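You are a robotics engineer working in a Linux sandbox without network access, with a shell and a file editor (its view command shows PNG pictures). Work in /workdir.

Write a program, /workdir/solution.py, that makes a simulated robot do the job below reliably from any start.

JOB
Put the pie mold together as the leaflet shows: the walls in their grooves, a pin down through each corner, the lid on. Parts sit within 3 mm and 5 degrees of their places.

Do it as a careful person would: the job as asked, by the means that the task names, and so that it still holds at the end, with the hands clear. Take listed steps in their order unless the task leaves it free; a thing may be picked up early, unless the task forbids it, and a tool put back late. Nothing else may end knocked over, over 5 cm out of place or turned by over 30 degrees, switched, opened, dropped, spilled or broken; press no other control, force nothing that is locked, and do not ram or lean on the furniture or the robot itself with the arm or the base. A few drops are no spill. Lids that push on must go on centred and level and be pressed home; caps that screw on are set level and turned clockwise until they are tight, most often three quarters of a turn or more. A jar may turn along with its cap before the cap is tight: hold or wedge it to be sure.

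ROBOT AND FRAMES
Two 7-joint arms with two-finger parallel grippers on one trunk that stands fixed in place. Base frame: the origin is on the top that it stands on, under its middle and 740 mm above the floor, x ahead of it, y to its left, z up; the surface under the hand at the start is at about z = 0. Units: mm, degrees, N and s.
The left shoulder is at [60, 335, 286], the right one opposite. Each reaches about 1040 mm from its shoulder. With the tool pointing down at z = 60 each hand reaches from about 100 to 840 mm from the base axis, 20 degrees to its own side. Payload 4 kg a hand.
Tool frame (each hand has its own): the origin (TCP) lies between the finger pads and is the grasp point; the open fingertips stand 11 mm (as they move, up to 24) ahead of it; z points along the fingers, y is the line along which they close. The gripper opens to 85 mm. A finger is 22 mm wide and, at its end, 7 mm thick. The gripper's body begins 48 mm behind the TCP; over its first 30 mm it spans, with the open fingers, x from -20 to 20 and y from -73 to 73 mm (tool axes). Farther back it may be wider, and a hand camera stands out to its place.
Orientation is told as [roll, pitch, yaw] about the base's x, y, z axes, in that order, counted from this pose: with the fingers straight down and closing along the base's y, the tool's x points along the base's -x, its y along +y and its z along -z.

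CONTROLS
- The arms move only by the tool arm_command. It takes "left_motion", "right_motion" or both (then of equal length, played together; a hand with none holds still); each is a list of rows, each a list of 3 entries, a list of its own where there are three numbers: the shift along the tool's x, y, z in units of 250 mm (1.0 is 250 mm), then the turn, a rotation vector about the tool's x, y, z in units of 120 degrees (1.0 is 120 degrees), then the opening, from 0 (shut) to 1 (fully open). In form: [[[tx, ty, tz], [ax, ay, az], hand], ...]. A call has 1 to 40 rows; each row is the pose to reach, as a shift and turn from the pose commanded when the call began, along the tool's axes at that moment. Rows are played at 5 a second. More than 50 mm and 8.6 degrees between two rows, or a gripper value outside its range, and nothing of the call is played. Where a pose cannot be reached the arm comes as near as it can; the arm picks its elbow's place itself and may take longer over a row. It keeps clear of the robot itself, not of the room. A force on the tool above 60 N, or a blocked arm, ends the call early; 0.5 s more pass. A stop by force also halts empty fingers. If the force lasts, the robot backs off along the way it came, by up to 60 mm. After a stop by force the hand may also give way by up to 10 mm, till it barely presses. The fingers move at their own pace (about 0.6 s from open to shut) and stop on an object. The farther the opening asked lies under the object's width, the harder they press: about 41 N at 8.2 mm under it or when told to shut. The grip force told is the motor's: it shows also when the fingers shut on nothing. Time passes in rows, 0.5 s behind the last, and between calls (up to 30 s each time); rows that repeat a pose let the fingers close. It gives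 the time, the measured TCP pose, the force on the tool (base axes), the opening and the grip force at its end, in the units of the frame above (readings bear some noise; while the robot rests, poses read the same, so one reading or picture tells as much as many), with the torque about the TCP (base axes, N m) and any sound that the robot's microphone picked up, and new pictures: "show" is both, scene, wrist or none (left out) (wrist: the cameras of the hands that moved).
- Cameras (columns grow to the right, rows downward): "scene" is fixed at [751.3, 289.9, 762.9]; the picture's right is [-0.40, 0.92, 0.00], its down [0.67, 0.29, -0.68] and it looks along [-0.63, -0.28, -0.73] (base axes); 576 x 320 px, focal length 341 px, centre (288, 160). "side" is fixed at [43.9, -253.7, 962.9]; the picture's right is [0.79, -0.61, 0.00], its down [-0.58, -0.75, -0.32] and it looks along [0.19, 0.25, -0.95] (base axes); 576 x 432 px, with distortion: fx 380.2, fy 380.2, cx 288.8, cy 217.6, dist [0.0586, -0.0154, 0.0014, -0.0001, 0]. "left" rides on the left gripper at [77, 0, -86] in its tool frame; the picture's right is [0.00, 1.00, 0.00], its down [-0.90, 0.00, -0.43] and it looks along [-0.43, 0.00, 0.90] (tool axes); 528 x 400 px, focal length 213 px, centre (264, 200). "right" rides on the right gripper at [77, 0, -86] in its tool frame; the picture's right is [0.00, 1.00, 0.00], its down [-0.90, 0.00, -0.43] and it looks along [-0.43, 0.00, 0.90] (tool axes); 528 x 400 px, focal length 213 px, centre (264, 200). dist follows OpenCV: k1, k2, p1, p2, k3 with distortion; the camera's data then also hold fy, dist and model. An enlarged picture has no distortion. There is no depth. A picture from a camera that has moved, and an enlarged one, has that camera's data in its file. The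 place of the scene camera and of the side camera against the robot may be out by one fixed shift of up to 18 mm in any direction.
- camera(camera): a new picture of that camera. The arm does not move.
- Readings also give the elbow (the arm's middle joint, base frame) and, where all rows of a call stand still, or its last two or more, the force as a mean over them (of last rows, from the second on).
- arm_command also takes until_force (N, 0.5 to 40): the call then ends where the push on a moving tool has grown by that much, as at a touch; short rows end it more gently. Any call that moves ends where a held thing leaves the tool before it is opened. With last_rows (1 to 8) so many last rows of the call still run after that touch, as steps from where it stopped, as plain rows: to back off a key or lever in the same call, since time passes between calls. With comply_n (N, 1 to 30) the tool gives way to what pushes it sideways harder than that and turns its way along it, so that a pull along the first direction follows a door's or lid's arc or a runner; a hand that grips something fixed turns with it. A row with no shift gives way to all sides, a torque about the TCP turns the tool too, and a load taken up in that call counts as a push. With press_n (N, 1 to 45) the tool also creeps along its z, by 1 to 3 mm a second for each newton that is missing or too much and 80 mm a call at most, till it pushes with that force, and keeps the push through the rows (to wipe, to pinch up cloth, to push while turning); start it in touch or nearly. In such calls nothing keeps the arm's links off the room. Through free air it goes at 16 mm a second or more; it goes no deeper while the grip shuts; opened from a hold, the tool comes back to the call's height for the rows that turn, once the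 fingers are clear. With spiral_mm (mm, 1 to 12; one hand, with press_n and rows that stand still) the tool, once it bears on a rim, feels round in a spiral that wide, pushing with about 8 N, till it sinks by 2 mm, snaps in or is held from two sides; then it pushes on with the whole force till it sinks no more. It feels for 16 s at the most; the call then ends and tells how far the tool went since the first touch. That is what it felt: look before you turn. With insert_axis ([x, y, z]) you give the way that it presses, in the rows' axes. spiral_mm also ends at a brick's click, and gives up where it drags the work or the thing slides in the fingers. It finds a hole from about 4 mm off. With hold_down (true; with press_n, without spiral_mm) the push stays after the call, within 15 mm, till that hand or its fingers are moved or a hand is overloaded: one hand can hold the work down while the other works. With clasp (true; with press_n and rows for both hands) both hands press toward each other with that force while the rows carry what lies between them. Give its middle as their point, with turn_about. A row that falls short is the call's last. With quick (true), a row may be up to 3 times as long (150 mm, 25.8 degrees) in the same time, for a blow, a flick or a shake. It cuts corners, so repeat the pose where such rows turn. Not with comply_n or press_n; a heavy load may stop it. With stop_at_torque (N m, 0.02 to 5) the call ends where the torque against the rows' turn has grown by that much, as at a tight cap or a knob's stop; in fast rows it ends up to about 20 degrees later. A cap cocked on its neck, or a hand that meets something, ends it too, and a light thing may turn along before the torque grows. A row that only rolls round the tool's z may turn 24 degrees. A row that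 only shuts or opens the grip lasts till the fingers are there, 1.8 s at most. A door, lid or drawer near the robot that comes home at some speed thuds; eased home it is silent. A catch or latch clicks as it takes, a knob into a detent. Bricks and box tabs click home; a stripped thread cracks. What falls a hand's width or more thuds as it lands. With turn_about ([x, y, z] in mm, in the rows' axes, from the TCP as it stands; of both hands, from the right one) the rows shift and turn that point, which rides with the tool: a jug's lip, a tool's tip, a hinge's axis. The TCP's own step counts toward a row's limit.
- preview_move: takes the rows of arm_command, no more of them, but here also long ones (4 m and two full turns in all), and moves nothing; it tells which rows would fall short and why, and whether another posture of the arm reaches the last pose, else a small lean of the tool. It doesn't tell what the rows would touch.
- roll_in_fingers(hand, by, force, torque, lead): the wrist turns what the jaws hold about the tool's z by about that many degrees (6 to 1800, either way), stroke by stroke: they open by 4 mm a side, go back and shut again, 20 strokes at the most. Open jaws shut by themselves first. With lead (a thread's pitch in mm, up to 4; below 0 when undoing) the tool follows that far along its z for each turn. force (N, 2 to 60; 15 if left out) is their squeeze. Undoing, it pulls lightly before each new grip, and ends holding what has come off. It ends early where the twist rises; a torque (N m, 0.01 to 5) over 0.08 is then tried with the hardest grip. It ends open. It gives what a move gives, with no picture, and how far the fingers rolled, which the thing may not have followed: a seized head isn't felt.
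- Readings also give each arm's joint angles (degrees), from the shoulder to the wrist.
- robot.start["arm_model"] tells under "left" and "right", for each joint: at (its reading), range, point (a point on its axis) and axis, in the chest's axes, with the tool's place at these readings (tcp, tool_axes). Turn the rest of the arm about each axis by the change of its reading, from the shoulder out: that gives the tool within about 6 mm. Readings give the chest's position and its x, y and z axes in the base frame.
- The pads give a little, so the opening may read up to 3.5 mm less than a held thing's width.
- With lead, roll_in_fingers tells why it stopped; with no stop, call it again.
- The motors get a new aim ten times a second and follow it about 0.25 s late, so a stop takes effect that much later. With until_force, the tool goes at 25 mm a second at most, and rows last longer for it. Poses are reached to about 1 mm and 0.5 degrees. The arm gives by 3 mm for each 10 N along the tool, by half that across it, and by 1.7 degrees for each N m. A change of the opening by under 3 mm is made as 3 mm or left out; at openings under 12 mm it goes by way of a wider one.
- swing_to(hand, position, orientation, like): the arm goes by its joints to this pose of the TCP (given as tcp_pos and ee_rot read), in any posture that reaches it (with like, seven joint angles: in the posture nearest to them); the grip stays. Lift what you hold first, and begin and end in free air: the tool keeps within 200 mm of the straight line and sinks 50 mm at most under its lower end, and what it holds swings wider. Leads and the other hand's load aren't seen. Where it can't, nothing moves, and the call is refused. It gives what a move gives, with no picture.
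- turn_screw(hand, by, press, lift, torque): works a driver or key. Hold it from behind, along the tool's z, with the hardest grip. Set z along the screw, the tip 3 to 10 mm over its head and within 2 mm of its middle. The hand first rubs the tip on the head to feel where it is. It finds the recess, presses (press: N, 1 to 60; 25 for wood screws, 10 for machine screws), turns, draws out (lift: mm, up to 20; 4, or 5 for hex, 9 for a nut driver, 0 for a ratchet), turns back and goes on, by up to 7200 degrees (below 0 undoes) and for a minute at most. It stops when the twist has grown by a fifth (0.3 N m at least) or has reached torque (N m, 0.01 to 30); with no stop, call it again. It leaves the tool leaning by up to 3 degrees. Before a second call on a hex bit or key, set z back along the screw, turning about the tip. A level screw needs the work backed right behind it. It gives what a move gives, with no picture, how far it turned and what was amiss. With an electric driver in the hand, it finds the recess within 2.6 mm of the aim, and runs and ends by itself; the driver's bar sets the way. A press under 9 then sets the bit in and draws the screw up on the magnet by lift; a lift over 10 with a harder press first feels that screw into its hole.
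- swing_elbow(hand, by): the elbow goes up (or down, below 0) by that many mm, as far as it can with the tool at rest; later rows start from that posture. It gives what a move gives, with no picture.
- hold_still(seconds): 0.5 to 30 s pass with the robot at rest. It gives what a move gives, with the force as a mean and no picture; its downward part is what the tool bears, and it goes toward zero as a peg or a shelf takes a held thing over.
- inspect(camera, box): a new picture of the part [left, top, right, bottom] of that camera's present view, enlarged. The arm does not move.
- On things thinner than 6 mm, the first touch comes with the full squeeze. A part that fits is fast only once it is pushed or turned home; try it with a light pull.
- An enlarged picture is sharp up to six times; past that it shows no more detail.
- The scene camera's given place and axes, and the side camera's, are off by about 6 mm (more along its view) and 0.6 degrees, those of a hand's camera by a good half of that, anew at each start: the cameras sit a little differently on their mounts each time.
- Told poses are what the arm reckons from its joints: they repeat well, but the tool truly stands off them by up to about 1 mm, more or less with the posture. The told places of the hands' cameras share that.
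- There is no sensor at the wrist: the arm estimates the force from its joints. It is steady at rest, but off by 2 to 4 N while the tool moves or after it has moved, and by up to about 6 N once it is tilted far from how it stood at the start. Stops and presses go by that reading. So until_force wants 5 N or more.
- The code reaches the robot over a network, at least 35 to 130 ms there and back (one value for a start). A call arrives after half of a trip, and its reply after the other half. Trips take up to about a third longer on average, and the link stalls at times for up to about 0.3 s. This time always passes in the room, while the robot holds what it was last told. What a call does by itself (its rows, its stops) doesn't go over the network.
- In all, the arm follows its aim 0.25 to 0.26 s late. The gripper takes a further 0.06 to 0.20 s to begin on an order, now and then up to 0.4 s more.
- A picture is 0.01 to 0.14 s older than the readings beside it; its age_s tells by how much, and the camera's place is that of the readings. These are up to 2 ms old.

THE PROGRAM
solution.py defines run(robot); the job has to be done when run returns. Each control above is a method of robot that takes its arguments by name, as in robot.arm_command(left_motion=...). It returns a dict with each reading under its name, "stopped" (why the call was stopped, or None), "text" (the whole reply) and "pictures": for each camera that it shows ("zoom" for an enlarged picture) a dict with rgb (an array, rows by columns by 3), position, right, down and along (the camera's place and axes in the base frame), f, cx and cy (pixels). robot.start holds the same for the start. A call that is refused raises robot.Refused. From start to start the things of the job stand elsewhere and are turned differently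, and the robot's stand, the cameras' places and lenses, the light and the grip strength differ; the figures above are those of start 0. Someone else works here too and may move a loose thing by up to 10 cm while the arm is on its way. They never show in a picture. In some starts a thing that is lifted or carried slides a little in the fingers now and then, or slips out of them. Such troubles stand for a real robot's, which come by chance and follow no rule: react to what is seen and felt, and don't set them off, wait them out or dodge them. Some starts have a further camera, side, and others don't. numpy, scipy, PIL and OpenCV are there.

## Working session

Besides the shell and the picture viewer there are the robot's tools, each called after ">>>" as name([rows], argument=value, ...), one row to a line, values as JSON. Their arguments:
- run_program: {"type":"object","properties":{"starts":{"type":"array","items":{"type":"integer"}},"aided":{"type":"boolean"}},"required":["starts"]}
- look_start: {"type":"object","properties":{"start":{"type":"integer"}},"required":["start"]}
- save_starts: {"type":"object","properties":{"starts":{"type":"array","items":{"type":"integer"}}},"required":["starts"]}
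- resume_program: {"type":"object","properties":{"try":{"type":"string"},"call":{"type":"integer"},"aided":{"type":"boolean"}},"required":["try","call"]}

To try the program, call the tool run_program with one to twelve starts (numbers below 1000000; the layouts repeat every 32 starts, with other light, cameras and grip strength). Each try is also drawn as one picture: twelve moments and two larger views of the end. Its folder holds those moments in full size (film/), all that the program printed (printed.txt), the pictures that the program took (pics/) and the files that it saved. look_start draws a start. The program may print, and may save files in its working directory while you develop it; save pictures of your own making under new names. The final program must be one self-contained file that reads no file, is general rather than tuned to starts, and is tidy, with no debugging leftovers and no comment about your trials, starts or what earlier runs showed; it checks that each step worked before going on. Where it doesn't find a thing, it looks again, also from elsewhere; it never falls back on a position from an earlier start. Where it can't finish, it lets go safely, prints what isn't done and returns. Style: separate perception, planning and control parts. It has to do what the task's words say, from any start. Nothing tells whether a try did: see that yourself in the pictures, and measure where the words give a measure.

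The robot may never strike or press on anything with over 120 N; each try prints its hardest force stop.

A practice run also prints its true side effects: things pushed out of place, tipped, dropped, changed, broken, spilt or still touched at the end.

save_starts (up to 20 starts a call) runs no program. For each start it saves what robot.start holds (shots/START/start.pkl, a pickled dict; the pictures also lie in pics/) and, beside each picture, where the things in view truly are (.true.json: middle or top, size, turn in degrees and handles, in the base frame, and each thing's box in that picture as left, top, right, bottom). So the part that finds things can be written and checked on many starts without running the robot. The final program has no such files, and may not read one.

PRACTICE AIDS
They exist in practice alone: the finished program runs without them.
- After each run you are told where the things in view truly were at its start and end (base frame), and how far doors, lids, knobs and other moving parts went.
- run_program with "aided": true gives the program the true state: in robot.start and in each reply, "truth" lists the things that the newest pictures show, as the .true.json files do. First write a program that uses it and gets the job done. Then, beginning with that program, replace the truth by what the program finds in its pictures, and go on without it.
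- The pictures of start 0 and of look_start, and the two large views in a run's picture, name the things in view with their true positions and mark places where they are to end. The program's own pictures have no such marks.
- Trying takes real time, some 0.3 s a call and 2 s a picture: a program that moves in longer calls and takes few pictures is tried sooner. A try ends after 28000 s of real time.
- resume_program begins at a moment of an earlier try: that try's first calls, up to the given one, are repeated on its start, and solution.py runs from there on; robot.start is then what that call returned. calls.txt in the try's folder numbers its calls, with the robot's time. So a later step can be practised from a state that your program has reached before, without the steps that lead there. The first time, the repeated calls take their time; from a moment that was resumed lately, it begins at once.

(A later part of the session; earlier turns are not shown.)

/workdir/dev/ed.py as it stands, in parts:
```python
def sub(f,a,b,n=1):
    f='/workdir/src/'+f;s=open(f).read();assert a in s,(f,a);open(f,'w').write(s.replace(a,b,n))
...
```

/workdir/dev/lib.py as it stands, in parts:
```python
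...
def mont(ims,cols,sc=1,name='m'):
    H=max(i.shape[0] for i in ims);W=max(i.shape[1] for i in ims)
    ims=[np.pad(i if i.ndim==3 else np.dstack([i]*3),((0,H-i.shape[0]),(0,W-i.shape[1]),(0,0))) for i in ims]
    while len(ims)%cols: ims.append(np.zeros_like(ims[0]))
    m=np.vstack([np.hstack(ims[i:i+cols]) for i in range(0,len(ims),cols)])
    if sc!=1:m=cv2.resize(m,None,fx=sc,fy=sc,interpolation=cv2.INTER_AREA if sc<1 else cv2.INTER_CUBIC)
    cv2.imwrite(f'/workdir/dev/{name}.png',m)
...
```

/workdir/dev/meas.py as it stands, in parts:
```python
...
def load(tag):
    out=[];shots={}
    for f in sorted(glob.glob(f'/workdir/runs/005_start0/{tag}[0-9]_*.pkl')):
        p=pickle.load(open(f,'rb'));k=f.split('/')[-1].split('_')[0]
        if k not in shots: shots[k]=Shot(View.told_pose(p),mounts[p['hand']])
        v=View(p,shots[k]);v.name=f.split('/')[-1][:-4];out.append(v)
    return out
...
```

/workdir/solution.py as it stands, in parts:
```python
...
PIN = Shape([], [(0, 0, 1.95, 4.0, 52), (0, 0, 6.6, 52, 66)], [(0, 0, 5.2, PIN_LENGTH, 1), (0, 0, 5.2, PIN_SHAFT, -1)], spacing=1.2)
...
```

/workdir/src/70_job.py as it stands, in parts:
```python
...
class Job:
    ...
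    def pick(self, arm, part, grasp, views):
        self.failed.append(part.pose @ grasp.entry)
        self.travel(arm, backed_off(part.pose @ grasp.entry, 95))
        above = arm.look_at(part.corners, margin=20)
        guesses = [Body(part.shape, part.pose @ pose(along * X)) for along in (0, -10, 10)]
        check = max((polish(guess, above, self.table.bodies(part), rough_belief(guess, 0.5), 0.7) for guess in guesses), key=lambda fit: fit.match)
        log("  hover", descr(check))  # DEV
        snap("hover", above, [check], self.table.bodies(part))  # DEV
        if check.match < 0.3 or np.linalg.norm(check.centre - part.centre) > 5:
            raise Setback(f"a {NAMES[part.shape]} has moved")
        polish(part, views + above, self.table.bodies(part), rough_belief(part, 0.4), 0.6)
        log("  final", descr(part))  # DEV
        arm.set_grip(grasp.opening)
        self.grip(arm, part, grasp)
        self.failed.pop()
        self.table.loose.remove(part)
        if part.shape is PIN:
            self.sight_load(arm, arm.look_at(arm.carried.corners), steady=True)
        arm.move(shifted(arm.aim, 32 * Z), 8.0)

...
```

View /workdir/runs/029_start130/film.png

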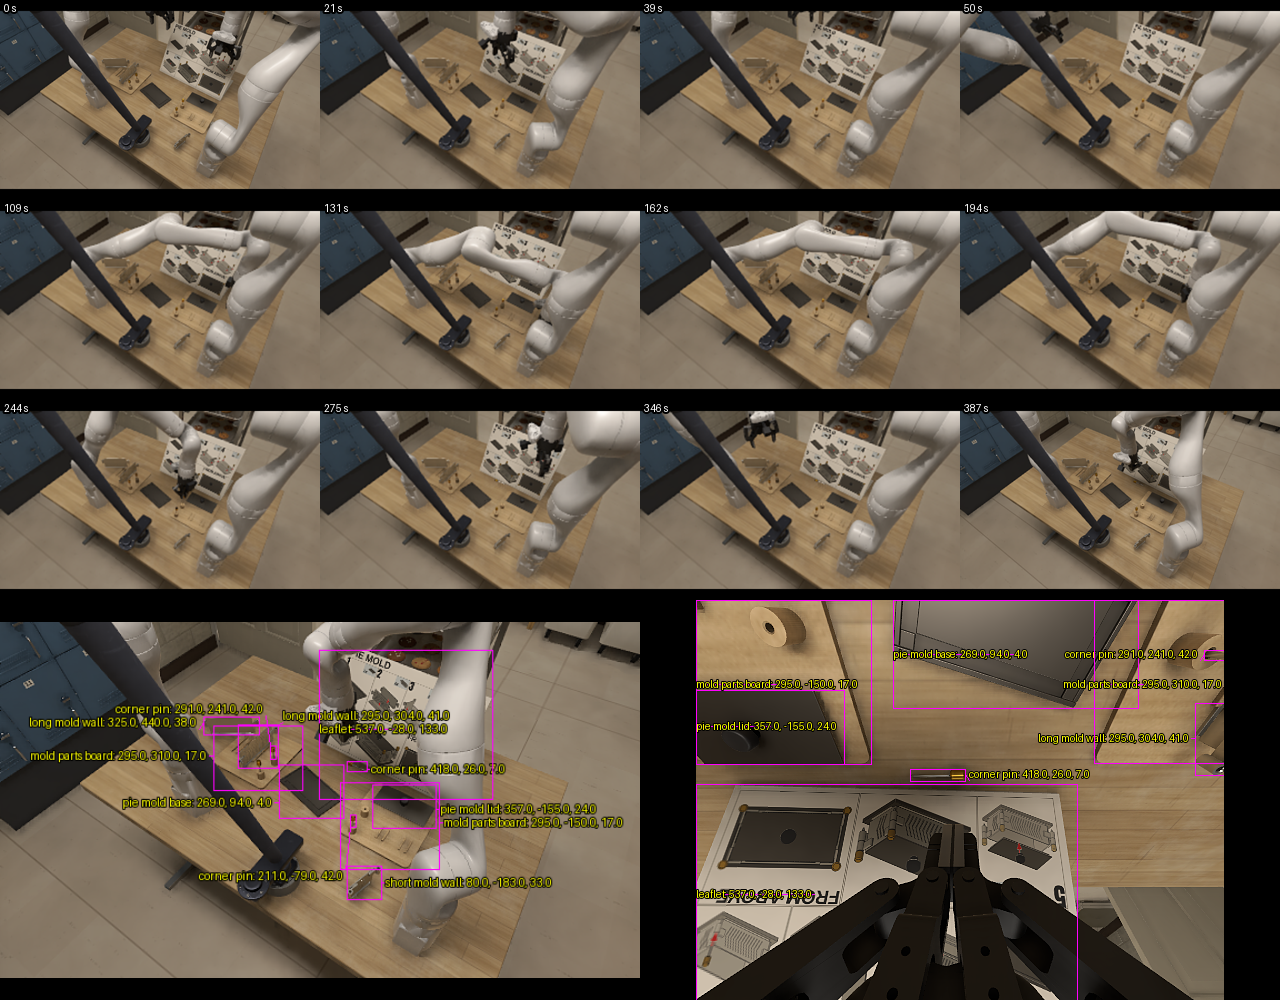

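```bash
cd /workdir; cat > dev/e.py <<'EOF'
exec(open('/workdir/dev/ed.py').read())
sub('70_job.py',"""for along in (0, -10, 10)]
        check""","""for along in ((0,) if part.shape is PIN else (0, -10, 10))]
        check""")
EOF
python dev/e.py && python dev/lint.py; python dev/build.py final; grep -nE "log\(|snap\(|DEV|dump\(|keep\(" solution.py; wc solution.py; python -c "import solution"; rm -rf dev/src_030; cp -r src dev/src_030
```

```text
undefined set()
unused ['run', 'persistent_id', 'persistent_load']
attrs {'CELL', '__dict__', 'STOREY'}
2348 lines
383:        return cv2.GaussianBlur(np.log(self.rgb.astype(np.float32) + 14), (0, 0), 0.8)
  2348  14481 121369 solution.py
```

>>> run_program(starts=[200,201,202,203,204,205,206,207,208,209], aided=false)

```text
start 200: the program ran to its end; ended at 1030 s after 704 calls; force stops 0; side effects: none; picture: runs/030_start200/film.png
truly, at the start (base frame, mm): pie mold base middle [256.0, 75.0, 4.0], turned -60.0 degrees; long mold wall middle [295.0, 304.0, 41.0], turned 0.0 degrees; short mold wall middle [104.0, -203.0, 33.0], turned 91.0 degrees; long mold wall middle [344.0, 399.0, 41.0], turned 8.0 degrees; short mold wall middle [236.0, -293.0, 7.0], turned -26.0 degrees; corner pin middle [226.0, 241.0, 42.0], turned -90.0 degrees; corner pin middle [291.0, 241.0, 42.0], turned -90.0 degrees; corner pin middle [211.0, -79.0, 42.0], turned -90.0 degrees; corner pin middle [276.0, -79.0, 42.0], turned -90.0 degrees; pie mold lid middle [357.0, -155.0, 24.0], turned -90.0 degrees; leaflet middle [542.0, 46.0, 133.0], turned -83.0 degrees; mold parts board middle [295.0, -150.0, 17.0], turned -90.0 degrees; mold parts board middle [295.0, 310.0, 17.0], turned -90.0 degrees
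truly, at the end (base frame, mm): pie mold base middle [256.0, 75.0, 4.0], turned -60.0 degrees; long mold wall middle [291.0, 95.0, 37.0], turned 120.0 degrees; short mold wall middle [215.0, 145.0, 37.0], turned -150.0 degrees; long mold wall middle [220.0, 54.0, 37.0], turned -60.0 degrees; short mold wall middle [296.0, 5.0, 37.0], turned 30.0 degrees; corner pin middle [174.0, 127.0, 54.0], turned -60.0 degrees; corner pin middle [252.0, 171.0, 54.0], turned -60.0 degrees; corner pin middle [337.0, 24.0, 54.0], turned -119.0 degrees; corner pin middle [259.0, -21.0, 54.0], turned 90.0 degrees; pie mold lid middle [256.0, 76.0, 79.0], turned -60.0 degrees; mold parts board middle [295.0, -150.0, 17.0], turned -90.0 degrees; leaflet middle [542.0, 46.0, 133.0], turned -83.0 degrees; mold parts board middle [295.0, 310.0, 17.0], turned -90.0 degrees
the pie mold is together

start 201: the program ran to its end; ended at 2416 s after 1632 calls; force stops 0; side effects: none; picture: runs/030_start201/film.png
truly, at the start (base frame, mm): pie mold base middle [237.0, 84.0, 4.0], turned -120.0 degrees; long mold wall middle [295.0, 304.0, 41.0], turned 0.0 degrees; short mold wall middle [150.0, -183.0, 12.0], turned 132.0 degrees; long mold wall middle [352.0, 455.0, 10.0], turned -179.0 degrees; short mold wall middle [166.0, -279.0, 33.0], turned -62.0 degrees; corner pin middle [226.0, 241.0, 42.0], turned -90.0 degrees; corner pin middle [291.0, 241.0, 42.0], turned -90.0 degrees; corner pin middle [211.0, -79.0, 42.0], turned -90.0 degrees; corner pin middle [276.0, -79.0, 42.0], turned -90.0 degrees; pie mold lid middle [356.0, -185.0, 24.0], turned -96.0 degrees; leaflet middle [539.0, 114.0, 133.0], turned -83.0 degrees; mold parts board middle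 [295.0, -150.0, 17.0], turned -90.0 degrees; chip cookie middle [857.0, -50.0, 119.0], turned -83.0 degrees; mold parts board middle [295.0, 310.0, 17.0], turned -90.0 degrees; sweet bun middle [857.0, 109.0, 286.0]; cherry cookie middle [850.0, 40.0, 119.0], turned -78.0 degrees
truly, at the end (base frame, mm): pie mold base middle [237.0, 84.0, 4.0], turned -120.0 degrees; long mold wall middle [271.0, 62.0, 37.0], turned 59.0 degrees; short mold wall middle [195.0, 14.0, 37.0], turned -31.0 degrees; long mold wall middle [202.0, 104.0, 37.0], turned -121.0 degrees; short mold wall middle [278.0, 153.0, 37.0], turned 150.0 degrees; corner pin middle [241.0, 179.0, 54.0], turned -91.0 degrees; corner pin middle [318.0, 134.0, 54.0], turned -90.0 degrees; corner pin middle [231.0, -12.0, 54.0], turned -91.0 degrees; corner pin middle [68.0, -128.0, 7.0], turned -26.0 degrees; pie mold lid middle [356.0, -185.0, 24.0], turned -96.0 degrees; mold parts board middle [295.0, -150.0, 17.0], turned -90.0 degrees; leaflet middle [539.0, 114.0, 133.0], turned -83.0 degrees
setback: the right arm was stopped: stopped in row 6 (right hand): the held thing left the tool; the commanded pose is now the measured one
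setback: a corner pin is not where it seemed
setback: a corner pin is not where it seemed
setback: a corner pin is not where it seemed
setback: a corner pin is not where it seemed
setback: a corner pin is not where it seemed
setback: a corner pin is not where it seemed
setback: a corner pin is not where it seemed
setback: a corner pin is not where it seemed
setback: a corner pin is not where it seemed
setback: a corner pin is not where it seemed
not in place: corner pin, lid

start 202: the program ran to its end; ended at 3059 s after 2084 calls; force stops 0; side effects: none; picture: runs/030_start202/film.png
truly, at the start (base frame, mm): pie mold base middle [253.0, 79.0, 4.0], turned -58.0 degrees; long mold wall middle [295.0, 304.0, 41.0], turned 0.0 degrees; short mold wall middle [203.0, -170.0, 41.0], turned -171.0 degrees; long mold wall middle [321.0, 343.0, 41.0], turned 177.0 degrees; short mold wall middle [256.0, -292.0, 33.0], turned 11.0 degrees; corner pin middle [226.0, 240.0, 42.0], turned -90.0 degrees; corner pin middle [291.0, 241.0, 42.0], turned -90.0 degrees; corner pin middle [210.0, -79.0, 42.0], turned -90.0 degrees; corner pin middle [276.0, -79.0, 42.0], turned -90.0 degrees; pie mold lid middle [357.0, -155.0, 24.0], turned -90.0 degrees; leaflet middle [540.0, 49.0, 133.0], turned -93.0 degrees; mold parts board middle [295.0, -150.0, 17.0], turned -90.0 degrees; mold parts board middle [295.0, 310.0, 17.0], turned -90.0 degrees; sweet bun middle [857.0, 109.0, 286.0]; chocolate cookie middle [844.0, 129.0, 119.0], turned -96.0 degrees; cherry cookie middle [850.0, 39.0, 119.0], turned -78.0 degrees
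truly, at the end (base frame, mm): pie mold base middle [253.0, 80.0, 4.0], turned -58.0 degrees; long mold wall middle [219.0, 59.0, 37.0], turned -58.0 degrees; short mold wall middle [297.0, 12.0, 37.0], turned 32.0 degrees; long mold wall middle [288.0, 102.0, 37.0], turned 122.0 degrees; short mold wall middle [210.0, 149.0, 37.0], turned -148.0 degrees; corner pin middle [246.0, 177.0, 54.0], turned -88.0 degrees; corner pin middle [170.0, 129.0, 54.0], turned -119.0 degrees; corner pin middle [261.0, -15.0, 54.0], turned -65.0 degrees; corner pin middle [337.0, 33.0, 54.0], turned -120.0 degrees; pie mold lid middle [254.0, 80.0, 79.0], turned 122.0 degrees; leaflet middle [540.0, 49.0, 133.0], turned -93.0 degrees; mold parts board middle [295.0, 309.0, 17.0], turned -90.0 degrees; mold parts board middle [290.0, -167.0, 17.0], turned -92.0 degrees
setback: the left arm was stopped: stopped in row 7 (left hand): the held thing left the tool; the commanded pose is now the measured one
setback: the left arm was stopped: stopped in row 4 (left hand): the held thing left the tool; the commanded pose is now the measured one
a long wall does not sit in its place
setback: a lid is not where it seemed
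a long wall does not sit in its place
setback: a long wall is not where it seemed
the pie mold is together

start 203: the program ran to its end; ended at 1027 s after 694 calls; force stops 0; side effects: none; picture: runs/030_start203/film.png
truly, at the start (base frame, mm): pie mold base middle [242.0, 78.0, 4.0], turned -88.0 degrees; long mold wall middle [262.0, 333.0, 41.0], turned -1.0 degrees; short mold wall middle [344.0, -291.0, 33.0], turned -33.0 degrees; long mold wall middle [331.0, 453.0, 40.0], turned 87.0 degrees; short mold wall middle [104.0, -231.0, 33.0], turned -161.0 degrees; corner pin middle [192.0, 271.0, 42.0], turned -91.0 degrees; corner pin middle [257.0, 270.0, 42.0], turned -91.0 degrees; corner pin middle [211.0, -79.0, 42.0], turned -90.0 degrees; corner pin middle [276.0, -79.0, 42.0], turned -90.0 degrees; pie mold lid middle [357.0, -155.0, 24.0], turned -90.0 degrees; leaflet middle [530.0, 25.0, 133.0], turned -86.0 degrees; mold parts board middle [295.0, -150.0, 17.0], turned -90.0 degrees; mold parts board middle [262.0, 339.0, 17.0], turned -91.0 degrees; chocolate cookie middle [844.0, 129.0, 119.0], turned -96.0 degrees
truly, at the end (base frame, mm): pie mold base middle [241.0, 77.0, 4.0], turned -88.0 degrees; long mold wall middle [200.0, 76.0, 37.0], turned -88.0 degrees; short mold wall middle [244.0, -4.0, 37.0], turned 2.0 degrees; long mold wall middle [282.0, 78.0, 37.0], turned 92.0 degrees; short mold wall middle [238.0, 158.0, 37.0], turned -179.0 degrees; corner pin middle [194.0, 161.0, 54.0], turned -118.0 degrees; corner pin middle [283.0, 163.0, 54.0], turned -29.0 degrees; corner pin middle [199.0, -9.0, 54.0], turned -118.0 degrees; corner pin middle [289.0, -7.0, 54.0], turned -90.0 degrees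; pie mold lid middle [241.0, 78.0, 79.0], turned -88.0 degrees; mold parts board middle [295.0, -150.0, 17.0], turned -90.0 degrees; leaflet middle [530.0, 25.0, 133.0], turned -86.0 degrees; mold parts board middle [262.0, 339.0, 17.0], turned -91.0 degrees
the pie mold is together

start 204: the program ran to its end; ended at 1145 s after 772 calls; force stops 0; side effects: none; picture: runs/030_start204/film.png
truly, at the start (base frame, mm): pie mold base middle [248.0, 96.0, 4.0], turned -87.0 degrees; long mold wall middle [295.0, 304.0, 41.0], turned 0.0 degrees; short mold wall middle [245.0, -156.0, 41.0], turned 0.0 degrees; long mold wall middle [340.0, 466.0, 8.0], turned -19.0 degrees; short mold wall middle [130.0, -155.0, 33.0], turned -79.0 degrees; corner pin middle [226.0, 241.0, 42.0], turned -90.0 degrees; corner pin middle [291.0, 241.0, 42.0], turned -90.0 degrees; corner pin middle [211.0, -79.0, 42.0], turned -90.0 degrees; corner pin middle [276.0, -79.0, 42.0], turned -90.0 degrees; pie mold lid middle [357.0, -155.0, 24.0], turned -90.0 degrees; leaflet middle [528.0, 80.0, 133.0], turned -89.0 degrees; mold parts board middle [295.0, -150.0, 17.0], turned -90.0 degrees; mold parts board middle [295.0, 310.0, 17.0], turned -90.0 degrees; sweet bun middle [857.0, 109.0, 286.0]
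truly, at the end (base frame, mm): pie mold base middle [248.0, 96.0, 4.0], turned -87.0 degrees; long mold wall middle [207.0, 94.0, 37.0], turned -87.0 degrees; short mold wall middle [251.0, 16.0, 37.0], turned 3.0 degrees; long mold wall middle [288.0, 99.0, 37.0], turned 93.0 degrees; short mold wall middle [244.0, 177.0, 37.0], turned -178.0 degrees; corner pin middle [199.0, 179.0, 54.0], turned -87.0 degrees; corner pin middle [289.0, 183.0, 54.0], turned -86.0 degrees; corner pin middle [207.0, 9.0, 54.0], turned -86.0 degrees; corner pin middle [296.0, 14.0, 54.0], turned -58.0 degrees; pie mold lid middle [247.0, 96.0, 79.0], turned -88.0 degrees; leaflet middle [528.0, 80.0, 133.0], turned -89.0 degrees; mold parts board middle [295.0, -150.0, 17.0], turned -90.0 degrees; mold parts board middle [295.0, 310.0, 17.0], turned -90.0 degrees
setback: a long wall has moved
the pie mold is together

start 205: the program ran to its end; ended at 939 s after 671 calls; force stops 0; side effects: none; picture: runs/030_start205/film.png
truly, at the start (base frame, mm): pie mold base middle [209.0, 39.0, 4.0], turned -89.0 degrees; long mold wall middle [245.0, 254.0, 41.0], turned 0.0 degrees; short mold wall middle [63.0, -212.0, 33.0], turned -102.0 degrees; long mold wall middle [272.0, 396.0, 33.0], turned 13.0 degrees; short mold wall middle [228.0, -232.0, 41.0], turned -71.0 degrees; corner pin middle [176.0, 191.0, 42.0], turned -90.0 degrees; corner pin middle [241.0, 191.0, 42.0], turned -90.0 degrees; corner pin middle [161.0, -129.0, 42.0], turned -90.0 degrees; corner pin middle [226.0, -129.0, 42.0], turned -90.0 degrees; pie mold lid middle [307.0, -205.0, 24.0], turned -90.0 degrees; leaflet middle [490.0, 41.0, 133.0], turned -86.0 degrees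; sweet bun middle [807.0, 59.0, 286.0]; mold parts board middle [245.0, -200.0, 17.0], turned -90.0 degrees; chocolate cookie middle [794.0, 79.0, 119.0], turned -96.0 degrees; mold parts board middle [245.0, 260.0, 17.0], turned -90.0 degrees; sweet bun middle [822.0, -67.0, 284.0]
truly, at the end (base frame, mm): pie mold base middle [209.0, 39.0, 4.0], turned -89.0 degrees; long mold wall middle [250.0, 39.0, 37.0], turned 91.0 degrees; short mold wall middle [208.0, 120.0, 37.0], turned -180.0 degrees; long mold wall middle [168.0, 39.0, 37.0], turned -89.0 degrees; short mold wall middle [211.0, -42.0, 37.0], turned 1.0 degrees; corner pin middle [163.0, 124.0, 54.0], turned -59.0 degrees; corner pin middle [251.0, 124.0, 54.0], turned -58.0 degrees; corner pin middle [166.0, -46.0, 54.0], turned -89.0 degrees; corner pin middle [255.0, -46.0, 54.0], turned -119.0 degrees; pie mold lid middle [209.0, 39.0, 79.0], turned -89.0 degrees; mold parts board middle [245.0, -200.0, 17.0], turned -90.0 degrees; leaflet middle [490.0, 41.0, 133.0], turned -86.0 degrees; mold parts board middle [245.0, 260.0, 17.0], turned -90.0 degrees
the pie mold is together

start 206: the program ran to its end; ended at 1080 s after 747 calls; force stops 0; side effects: none; picture: runs/030_start206/film.png
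truly, at the start (base frame, mm): pie mold base middle [192.0, 123.0, 4.0], turned -105.0 degrees; long mold wall middle [321.0, 259.0, 41.0], turned 83.0 degrees; short mold wall middle [231.0, -159.0, 41.0], turned -80.0 degrees; long mold wall middle [342.0, 452.0, 33.0], turned -27.0 degrees; short mold wall middle [141.0, -151.0, 41.0], turned 1.0 degrees; corner pin middle [167.0, 297.0, 42.0], turned -97.0 degrees; corner pin middle [231.0, 290.0, 42.0], turned -97.0 degrees; corner pin middle [161.0, -29.0, 42.0], turned -90.0 degrees; corner pin middle [226.0, -29.0, 42.0], turned -90.0 degrees; pie mold lid middle [307.0, -105.0, 24.0], turned -90.0 degrees; leaflet middle [495.0, 121.0, 133.0], turned -96.0 degrees; mold parts board middle [245.0, -100.0, 17.0], turned -90.0 degrees; mold parts board middle [244.0, 358.0, 17.0], turned -97.0 degrees; sweet bun middle [807.0, 159.0, 286.0]; chocolate cookie middle [794.0, 179.0, 119.0], turned -96.0 degrees
truly, at the end (base frame, mm): pie mold base middle [192.0, 123.0, 4.0], turned -105.0 degrees; long mold wall middle [230.0, 112.0, 37.0], turned 75.0 degrees; short mold wall middle [211.0, 201.0, 37.0], turned 166.0 degrees; long mold wall middle [152.0, 133.0, 37.0], turned -104.0 degrees; short mold wall middle [171.0, 44.0, 37.0], turned -15.0 degrees; corner pin middle [169.0, 216.0, 54.0], turned -112.0 degrees; corner pin middle [255.0, 194.0, 54.0], turned -52.0 degrees; corner pin middle [127.0, 52.0, 54.0], turned -74.0 degrees; corner pin middle [212.0, 29.0, 54.0], turned -75.0 degrees; pie mold lid middle [190.0, 122.0, 79.0], turned -105.0 degrees; mold parts board middle [245.0, -100.0, 17.0], turned -90.0 degrees; leaflet middle [495.0, 121.0, 133.0], turned -96.0 degrees; mold parts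 board middle [244.0, 358.0, 17.0], turned -96.0 degrees
setback: the left arm was stopped: stopped in row 7 (left hand): the held thing left the tool; the commanded pose is now the measured one
the pie mold is together

start 207: the program ran to its end; ended at 1071 s after 708 calls; force stops 0; side effects: none; picture: runs/030_start207/film.png
truly, at the start (base frame, mm): pie mold base middle [212.0, 137.0, 4.0], turned -83.0 degrees; long mold wall middle [245.0, 354.0, 41.0], turned 0.0 degrees; short mold wall middle [221.0, -242.0, 33.0], turned 26.0 degrees; long mold wall middle [245.0, 419.0, 41.0], turned 0.0 degrees; short mold wall middle [75.0, -238.0, 33.0], turned 24.0 degrees; corner pin middle [176.0, 291.0, 42.0], turned -90.0 degrees; corner pin middle [241.0, 291.0, 42.0], turned -90.0 degrees; corner pin middle [161.0, -29.0, 42.0], turned -90.0 degrees; corner pin middle [226.0, -29.0, 42.0], turned -90.0 degrees; pie mold lid middle [307.0, -105.0, 24.0], turned -90.0 degrees; leaflet middle [466.0, 33.0, 133.0], turned -89.0 degrees; mold parts board middle [245.0, -100.0, 17.0], turned -90.0 degrees; sweet bun middle [807.0, 159.0, 286.0]; chocolate cookie middle [794.0, 179.0, 119.0], turned -96.0 degrees; mold parts board middle [245.0, 360.0, 17.0], turned -90.0 degrees; cherry cookie middle [800.0, 89.0, 119.0], turned -78.0 degrees
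truly, at the end (base frame, mm): pie mold base middle [212.0, 137.0, 4.0], turned -83.0 degrees; long mold wall middle [171.0, 132.0, 37.0], turned -83.0 degrees; short mold wall middle [222.0, 57.0, 37.0], turned 8.0 degrees; long mold wall middle [252.0, 142.0, 37.0], turned 97.0 degrees; short mold wall middle [202.0, 217.0, 37.0], turned -172.0 degrees; corner pin middle [157.0, 215.0, 54.0], turned -81.0 degrees; corner pin middle [245.0, 227.0, 54.0], turned -76.0 degrees; corner pin middle [178.0, 47.0, 54.0], turned -83.0 degrees; corner pin middle [267.0, 58.0, 54.0], turned -83.0 degrees; pie mold lid middle [212.0, 137.0, 79.0], turned -82.0 degrees; leaflet middle [466.0, 33.0, 133.0], turned -89.0 degrees; mold parts board middle [245.0, -100.0, 17.0], turned -90.0 degrees; mold parts board middle [245.0, 371.0, 17.0], turned -90.0 degrees
the pie mold is together

start 208: the program ran to its end; ended at 938 s after 674 calls; force stops 0; side effects: none; picture: runs/030_start208/film.png
truly, at the start (base frame, mm): pie mold base middle [232.0, 76.0, 4.0], turned -92.0 degrees; long mold wall middle [295.0, 304.0, 41.0], turned 0.0 degrees; short mold wall middle [133.0, -225.0, 33.0], turned 117.0 degrees; long mold wall middle [295.0, 369.0, 41.0], turned 0.0 degrees; short mold wall middle [282.0, -289.0, 33.0], turned -91.0 degrees; corner pin middle [226.0, 241.0, 42.0], turned -90.0 degrees; corner pin middle [291.0, 241.0, 42.0], turned -90.0 degrees; corner pin middle [211.0, -79.0, 42.0], turned -90.0 degrees; corner pin middle [276.0, -79.0, 42.0], turned -90.0 degrees; pie mold lid middle [357.0, -155.0, 24.0], turned -90.0 degrees; leaflet middle [547.0, 40.0, 133.0], turned -90.0 degrees; mold parts board middle [295.0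, 310.0, 17.0], turned -90.0 degrees; mold parts board middle [295.0, -150.0, 17.0], turned -90.0 degrees; sweet bun middle [857.0, 109.0, 286.0]; chocolate cookie middle [844.0, 129.0, 119.0], turned -96.0 degrees; sweet bun middle [872.0, -17.0, 284.0]
truly, at the end (base frame, mm): pie mold base middle [232.0, 76.0, 4.0], turned -92.0 degrees; long mold wall middle [273.0, 74.0, 37.0], turned 88.0 degrees; short mold wall middle [235.0, 156.0, 37.0], turned 178.0 degrees; long mold wall middle [192.0, 76.0, 37.0], turned -92.0 degrees; short mold wall middle [230.0, -6.0, 37.0], turned -2.0 degrees; corner pin middle [190.0, 161.0, 54.0], turned 28.0 degrees; corner pin middle [279.0, 159.0, 54.0], turned -91.0 degrees; corner pin middle [185.0, -9.0, 54.0], turned -120.0 degrees; corner pin middle [274.0, -12.0, 54.0], turned -92.0 degrees; pie mold lid middle [233.0, 75.0, 79.0], turned -92.0 degrees; mold parts board middle [295.0, -150.0, 17.0], turned -90.0 degrees; leaflet middle [547.0, 40.0, 133.0], turned -90.0 degrees; mold parts board middle [295.0, 310.0, 17.0], turned -90.0 degrees
the pie mold is together

start 209: the program ran to its end; ended at 1083 s after 730 calls; force stops 0; side effects: none; picture: runs/030_start209/film.png
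truly, at the start (base frame, mm): pie mold base middle [265.0, 65.0, 4.0], turned -75.0 degrees; long mold wall middle [275.0, 292.0, 41.0], turned 179.0 degrees; short mold wall middle [149.0, -201.0, 10.0], turned -27.0 degrees; long mold wall middle [351.0, 461.0, 12.0], turned -42.0 degrees; short mold wall middle [193.0, -307.0, 7.0], turned -6.0 degrees; corner pin middle [226.0, 240.0, 42.0], turned -90.0 degrees; corner pin middle [291.0, 241.0, 42.0], turned -90.0 degrees; corner pin middle [211.0, -79.0, 42.0], turned -90.0 degrees; corner pin middle [276.0, -79.0, 42.0], turned -90.0 degrees; pie mold lid middle [347.0, -142.0, 24.0], turned 88.0 degrees; leaflet middle [548.0, 18.0, 133.0], turned -96.0 degrees; mold parts board middle [295.0, 310.0, 17.0], turned -90.0 degrees; mold parts board middle [295.0, -150.0, 17.0], turned -90.0 degrees; sweet bun middle [857.0, 109.0, 286.0]; chocolate cookie middle [844.0, 129.0, 119.0], turned -96.0 degrees; cherry cookie middle [850.0, 39.0, 119.0], turned -78.0 degrees
truly, at the end (base frame, mm): pie mold base middle [265.0, 65.0, 4.0], turned -75.0 degrees; long mold wall middle [304.0, 76.0, 37.0], turned 106.0 degrees; short mold wall middle [286.0, -13.0, 37.0], turned 16.0 degrees; long mold wall middle [225.0, 54.0, 37.0], turned -75.0 degrees; short mold wall middle [243.0, 143.0, 37.0], turned -164.0 degrees; corner pin middle [199.0, 135.0, 54.0], turned -105.0 degrees; corner pin middle [285.0, 160.0, 54.0], turned -74.0 degrees; corner pin middle [245.0, -29.0, 54.0], turned -75.0 degrees; corner pin middle [330.0, -4.0, 54.0], turned -104.0 degrees; pie mold lid middle [264.0, 67.0, 79.0], turned 105.0 degrees; leaflet middle [548.0, 18.0, 133.0], turned -96.0 degrees; mold parts board middle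 [295.0, -150.0, 17.0], turned -90.0 degrees; mold parts board middle [295.0, 310.0, 17.0], turned -90.0 degrees
the pie mold is together
```

```bash
cd /workdir; cat dev/t_lid.py; ls runs/030_start201 runs/030_start201/pics | head -30; ls runs/030_start201/pics | wc -l; grep -n "left the tool" runs/030_start201/calls.txt | head; sed -n 1,5p runs/030_start201/calls.txt | cut -c1-300
```

```text
exec(open('/workdir/dev/bench.py').read().split("if __name__")[0])
log=lambda *a:None
R=[]
def est(views,base,B,mode):
    out=[]
    for v in views:
        bs=Body(BASE,level(base.pose));
        lid0=[b for b in B if b.shape is LID][0]
        l=Body(LID,shifted(level(lid0.pose),63*Z))
        others=[b for b in B if b.shape not in (BASE,LID)]+[bs,l]
        bel=Belief(bs.pose,(2,2,mode[0],0.01,0.01,0.7))
        shake_into_place([bs,l],[v],bel,np.geomspace(2,.6,6),others)
        adjust([bs,l],[v],bel,[.7,.5],others)
        for b in (bs,l):
            bel=Belief(b.pose,(1.5,1.5,0.01,0.01,0.01,0.5))
            if mode[1]: shake_into_place([b],[v],bel,np.geomspace(1.5,.5,5),others)
            adjust([b],[v],bel,[1,.7,.5,.4,.4],others)
        out.append((l.centre-bs.centre)[:2])
    return np.array(out)
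for d in sorted(glob.glob('/workdir/runs/0[2-9]*_start*')):
    if not os.path.exists(d+'/printed.txt') or 'is together' not in open(d+'/printed.txt').read(): continue
    f=sorted(glob.glob(d+'/*_inspect.pkl'))[-1]
    views,B,O,T=load_snap(f)
    if not T or len(views)<2: continue
    F=fresh(T);base=B[0]
    ax=level(base.pose)[:2,:2]
    tr=(np.array(F[LID][0]['centre'])-F[BASE][0]['centre'])[:2]@ax
    walls=(np.mean([t['centre'] for s in WALLS for t in F[s]],0)-F[BASE][0]['centre'])[:2]@ax
    pins=(np.mean([t['centre'] for t in F[PIN]],0)-F[BASE][0]['centre'])[:2]@ax
    E=[est(views,base,B,m)@ax for m in ((1,1),(1,0),(0.01,1))]
    R.append([tr,*[e.mean(0) for e in E]])
    print(d[14:],'true',tr.round(1),'walls',walls.round(1),'pins',pins.round(1),*[e.mean(0).round(1) for e in E],E[0].ravel().round(1))
R=np.array(R);print(R.std(0),(R-R[:,:1]).std(0),(R-R[:,:1]).mean(0))
runs/030_start201:
calls.txt
film
film.png
pics
printed.txt
solution.py

runs/030_start201/pics:
000_left.json
000_left.png
000_right.json
000_right.png
000_scene.json
000_scene.png
000_side.json
000_side.png
002_zoom.json
002_zoom.png
003_zoom.json
003_zoom.png
005_zoom.json
005_zoom.png
006_zoom.json
006_zoom.png
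018_zoom.json
018_zoom.png
019_zoom.json
019_zoom.png
020_zoom.json
906
1 1.1 s hold_still
2 1.2 s inspect
3 1.4 s inspect
4 2.8 s hold_still
5 2.9 s inspect
```

View /workdir/runs/030_start201/film.png

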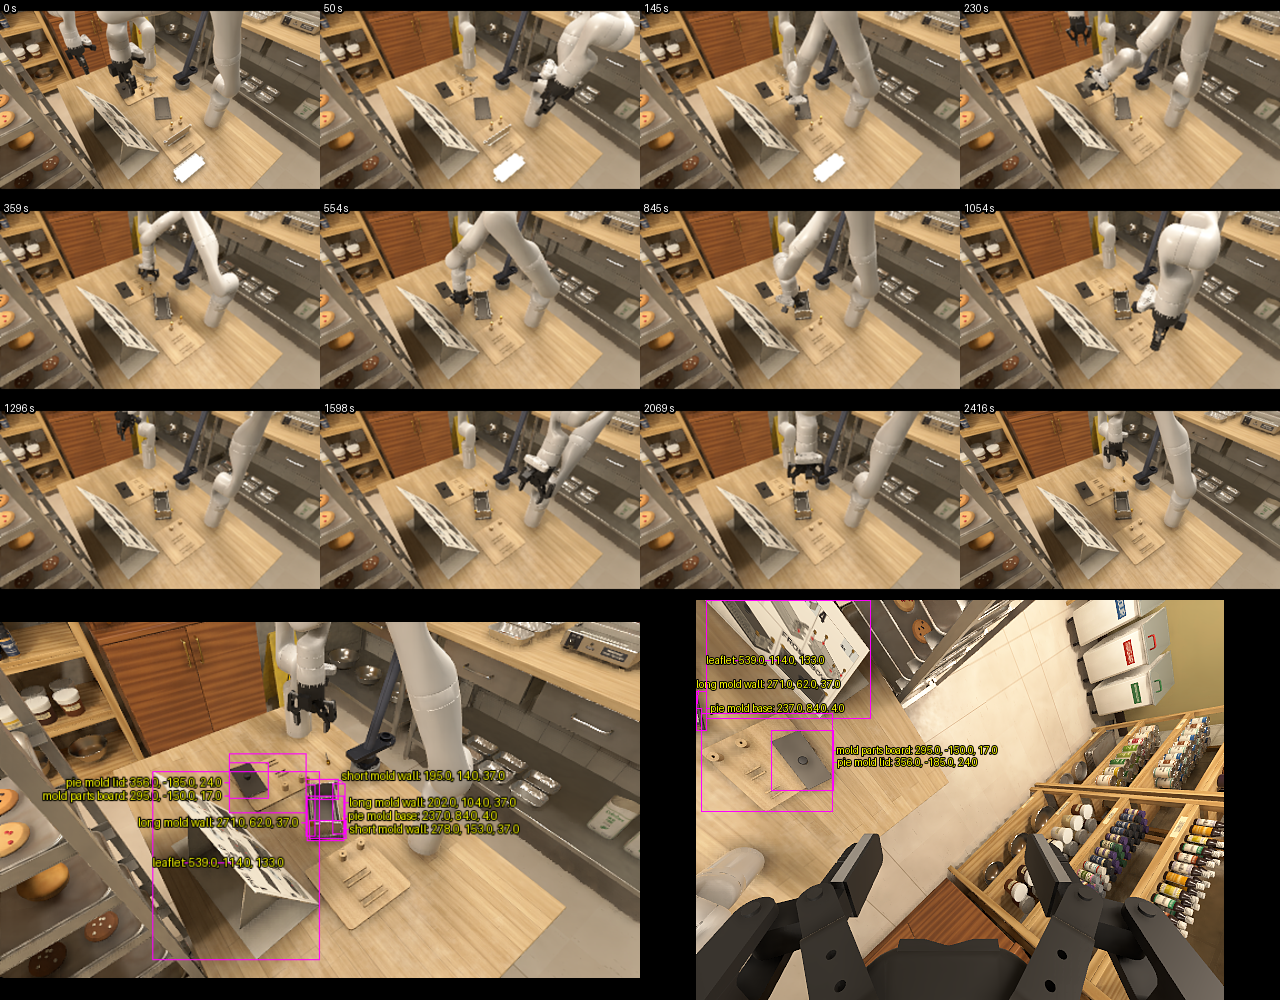

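```bash
cd /workdir/runs/030_start201; cat pics/1000_zoom.json 2>/dev/null | head -c 600; echo; python - <<'EOF'
import json,glob,numpy as np,re
fs=sorted(glob.glob('pics/*_zoom.json'),key=lambda f:int(f[5:].split('_')[0]))
P=np.array([68,-128,7.])
for f in fs:
    n=int(f[5:].split('_')[0])
    if n<560 or n>1000: continue
    d=json.load(open(f))
    if n<565: print(d.keys())
    R=np.array([d['right'],d['down'],d['along']]);l=R@(P-np.array(d['position']))
    px=np.array([d['cx'],d['cy']])+d['f']*l[:2]/l[2]
    ray=R.T@np.array([(264-d['cx'])/d['f'],(200-d['cy'])/d['f'],1]);c=np.array(d['position'])+ray*(10-d['position'][2])/ray[2]
    print(n,np.round(d['position']),round(d['f']),'ctr',c[:2].round(),'pin px' ,px.round() if 0<px[0]<528 and 0<px[1]<400 and l[2]>0 else '')
EOF
```

```text
{"position": [160.7, -208.6, 425.7], "right": [0.5015, 0.8651, -0.0007], "down": [0.7818, -0.4529, 0.4286], "along": [0.3704, -0.2155, -0.9036], "f": 213.1, "cx": 264.0, "cy": 200.0, "age_s": 0.025}
dict_keys(['position', 'right', 'down', 'along', 'f', 'cx', 'cy', 'age_s'])
562 [331. 355. 259.] 1114 ctr [280. 219.] pin px 
566 [401. 307. 240.] 1023 ctr [269. 229.] pin px 
573 [379. 293. 149.] 710 ctr [257. 223.] pin px 
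578 [406. 184. 262.] 710 ctr [189.  60.] pin px 
579 [406. 184. 262.] 1168 ctr [252.  96.] pin px 
581 [406. 184. 262.] 529 ctr [232.  93.] pin px 
588 [407. 184. 225.] 703 ctr [217.  79.] pin px 
589 [407. 184. 225.] 1172 ctr [286. 117.] pin px 
606 [194. 184. 255.] 340 ctr [278.  90.] pin px [ 39. 386.]
611 [299. -28. 254.] 398 ctr [248. 124.] pin px 
619 [338. 203. 257.] 865 ctr [197. 244.] pin px 
623 [110. 198. 258.] 1168 ctr [245. 243.] pin px 
627 [192. 313. 263.] 1168 ctr [229. 223.] pin px 
634 [190. 310. 169.] 796 ctr [234. 213.] pin px 
639 [204. 246. 281.] 798 ctr [283.  87.] pin px 
640 [204. 246. 281.] 1168 ctr [261. 131.] pin px 
642 [204. 246. 281.] 516 ctr [237.  59.] pin px 
646 [201. 246. 244.] 789 ctr [273. 106.] pin px 
647 [200. 246. 244.] 1168 ctr [249. 153.] pin px 
663 [195. 193. 254.] 395 ctr [231.  41.] pin px 
668 [299. -14. 257.] 393 ctr [240. 125.] pin px 
672 [ 365. -154.  258.] 1168 ctr [257. -58.] pin px 
676 [180.  -2. 258.] 1003 ctr [288. -96.] pin px 
680 [217. -36. 266.] 1168 ctr [285. -93.] pin px 
689 [213. -40. 172.] 804 ctr [294. -99.] pin px 
701 [ 166. -184.  425.] 361 ctr [  14. -309.] pin px [383.  50.]
702 [ 166. -184.  425.] 361 ctr [ 356. -113.] pin px [17. 50.]
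703 [ 166. -184.  425.] 213 ctr [ 267. -355.] pin px [226.  29.]
707 [170.   7. 426.] 361 ctr [ 203. -192.] pin px [302.  45.]
708 [170.   7. 426.] 361 ctr [203. 203.] pin px 
709 [170.   7. 426.] 213 ctr [368.   6.] pin px [179.  26.]
713 [417.   6. 425.] 361 ctr [ 250. -129.] pin px [164.  38.]
714 [417.   6. 425.] 361 ctr [449. 217.] pin px 
715 [417.   6. 425.] 213 ctr [483. -33.] pin px [97. 22.]
719 [ 415. -213.  425.] 361 ctr [ 204. -245.] pin px [193.  25.]
720 [ 415. -213.  425.] 361 ctr [549. -45.] pin px 
721 [ 415. -213.  425.] 213 ctr [ 454. -278.] pin px [114.  15.]
727 [418. 151. 426.] 361 ctr [553. -15.] pin px 
728 [418. 151. 426.] 361 ctr [206. 185.] pin px 
729 [418. 151. 426.] 213 ctr [457. 218.] pin px 
734 [418. 403. 427.] 361 ctr [572. 529.] pin px 
735 [418. 403. 427.] 361 ctr [228. 332.] pin px 
736 [418. 403. 427.] 213 ctr [318. 575.] pin px 
740 [230. 370. 426.] 361 ctr [444. 404.] pin px 
741 [230. 370. 426.] 361 ctr [ 96. 205.] pin px 
742 [230. 370. 426.] 213 ctr [193. 438.] pin px 
746 [168. 152. 427.] 361 ctr [356.  79.] pin px 
747 [168. 152. 427.] 361 ctr [ 13. 277.] pin px 
748 [168. 152. 427.] 213 ctr [267. 322.] pin px 
752 [143. 148. 256.] 352 ctr [232.  60.] pin px 
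756 [298. -16. 258.] 341 ctr [202.  79.] pin px 
760 [  76. -170.  220.] 870 ctr [101. -59.] pin px 
764 [223. -39. 220.] 654 ctr [107. -56.] pin px 
779 [ 108. -213.  221.] 865 ctr [ 124. -102.] pin px 
783 [247. -76. 221.] 804 ctr [131. -98.] pin px 
787 [ 138. -145.  221.] 792 ctr [ 127. -100.] pin px [499.  86.]
791 [122. -48. 221.] 643 ctr [ 127. -100.] pin px 
799 [ 190. -234.  425.] 361 ctr [  37. -362.] pin px 
800 [ 190. -234.  425.] 361 ctr [ 377. -164.] pin px 
801 [ 190. -234.  425.] 213 ctr [ 290. -406.] pin px 
805 [193. -44. 426.] 361 ctr [ 122. -232.] pin px [308.  91.]
806 [193. -44. 426.] 361 ctr [319. 110.] pin px 
807 [193. -44. 425.] 213 ctr [ 364. -144.] pin px [182.  54.]
812 [440. -43. 425.] 361 ctr [228. -76.] pin px [111. 166.]
813 [440. -43. 425.] 361 ctr [574. 124.] pin px 
814 [440. -43. 425.] 213 ctr [ 478. -109.] pin px [65. 98.]
818 [ 438. -261.  426.] 361 ctr [ 250. -191.] pin px [105. 234.]
819 [ 438. -261.  426.] 361 ctr [ 593. -387.] pin px 
820 [ 438. -261.  426.] 213 ctr [ 340. -433.] pin px [ 62. 138.]
826 [442. 101. 426.] 361 ctr [578. -66.] pin px 
827 [442. 101. 426.] 361 ctr [231. 134.] pin px 
828 [442. 101. 426.] 213 ctr [482. 167.] pin px 
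832 [441. 352. 427.] 361 ctr [598. 479.] pin px 
833 [441. 352. 427.] 361 ctr [254. 282.] pin px 
834 [441. 352. 427.] 213 ctr [343. 524.] pin px 
838 [233. 342. 427.] 361 ctr [430. 373.] pin px 
839 [233. 342. 427.] 361 ctr [ 35. 372.] pin px 
840 [233. 342. 427.] 213 ctr [232. 538.] pin px 
844 [193. 101. 427.] 361 ctr [379.  31.] pin px 
845 [193. 101. 427.] 361 ctr [ 36. 228.] pin px 
846 [193. 101. 427.] 213 ctr [290. 274.] pin px 
850 [143. 148. 257.] 355 ctr [233.  60.] pin px 
854 [299. -17. 256.] 341 ctr [202.  80.] pin px 
858 [  67. -177.  225.] 897 ctr [ 94. -67.] pin px 
863 [216. -48. 224.] 641 ctr [ 97. -65.] pin px 
878 [  65. -114.  221.] 1042 ctr [ 121. -107.] pin px 
882 [243. -87. 222.] 760 ctr [ 125. -107.] pin px [478. 121.]
886 [ 131. -153.  222.] 748 ctr [ 121. -108.] pin px [417.  20.]
890 [117. -55. 222.] 641 ctr [ 122. -109.] pin px 
899 [ 207. -180.  425.] 361 ctr [  52. -307.] pin px [344.  28.]
900 [ 207. -180.  425.] 361 ctr [ 393. -110.] pin px 
901 [ 207. -180.  425.] 213 ctr [ 306. -351.] pin px [203.  16.]
905 [209.   9. 425.] 361 ctr [ 139. -179.] pin px [255. 106.]
906 [209.   9. 425.] 361 ctr [336. 162.] pin px 
907 [209.   9. 425.] 213 ctr [380. -91.] pin px [151.  62.]
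911 [457.   9. 425.] 361 ctr [246. -24.] pin px [ 77. 201.]
912 [457.   9. 425.] 361 ctr [592. 178.] pin px 
913 [457.   9. 425.] 213 ctr [496. -56.] pin px [ 45. 118.]
917 [ 455. -209.  426.] 361 ctr [ 256. -243.] pin px [42. 70.]
918 [ 455. -209.  426.] 361 ctr [ 651. -241.] pin px 
919 [ 455. -209.  426.] 213 ctr [ 455. -408.] pin px [25. 41.]
925 [458. 155. 427.] 361 ctr [611. 282.] pin px 
926 [458. 155. 427.] 361 ctr [268.  84.] pin px 
927 [458. 155. 427.] 213 ctr [357. 327.] pin px 
931 [456. 405. 427.] 361 ctr [309. 613.] pin px 
932 [456. 405. 427.] 361 ctr [309. 194.] pin px [416. 352.]
933 [456. 405. 427.] 213 ctr [100. 404.] pin px [462. 208.]
937 [248. 395. 426.] 361 ctr [215. 606.] pin px 
938 [248. 395. 426.] 361 ctr [415. 260.] pin px 
939 [248. 395. 426.] 213 ctr [181. 356.] pin px [422. 346.]
943 [209. 155. 426.] 361 ctr [421. 186.] pin px 
944 [209. 155. 426.] 361 ctr [ 73. -13.] pin px [329. 104.]
945 [209. 155. 426.] 213 ctr [170. 220.] pin px [411.  62.]
950 [143. 148. 256.] 355 ctr [234.  60.] pin px 
954 [299. -15. 257.] 340 ctr [202.  79.] pin px 
959 [  67. -188.  221.] 888 ctr [ 94. -77.] pin px [158.   1.]
963 [216. -60. 221.] 693 ctr [ 99. -74.] pin px 
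978 [  60. -124.  221.] 1051 ctr [ 118. -116.] pin px 
982 [239. -99. 222.] 754 ctr [ 121. -117.] pin px [456. 159.]
986 [ 127. -165.  222.] 735 ctr [ 118. -119.] pin px 
990 [114. -66. 222.] 776 ctr [ 119. -117.] pin px [320.   0.]
998 [ 161. -209.  426.] 361 ctr [  89. -396.] pin px [473.  20.]
999 [ 161. -209.  426.] 361 ctr [287. -54.] pin px [107.  20.]
1000 [ 161. -209.  426.] 213 ctr [ 331. -308.] pin px [279.  12.]
```

```bash
cd /workdir; cat > dev/t1.py <<'EOF'
exec(open('/workdir/dev/lib.py').read())
d='/workdir/runs/030_start201/pics/'
mont([cv2.imread(d+'%03d_zoom.png'%n) for n in (701,707,713,760,764,779,787,805,812)],3,0.85)
EOF
python dev/t1.py
```

```text
(no output)
```

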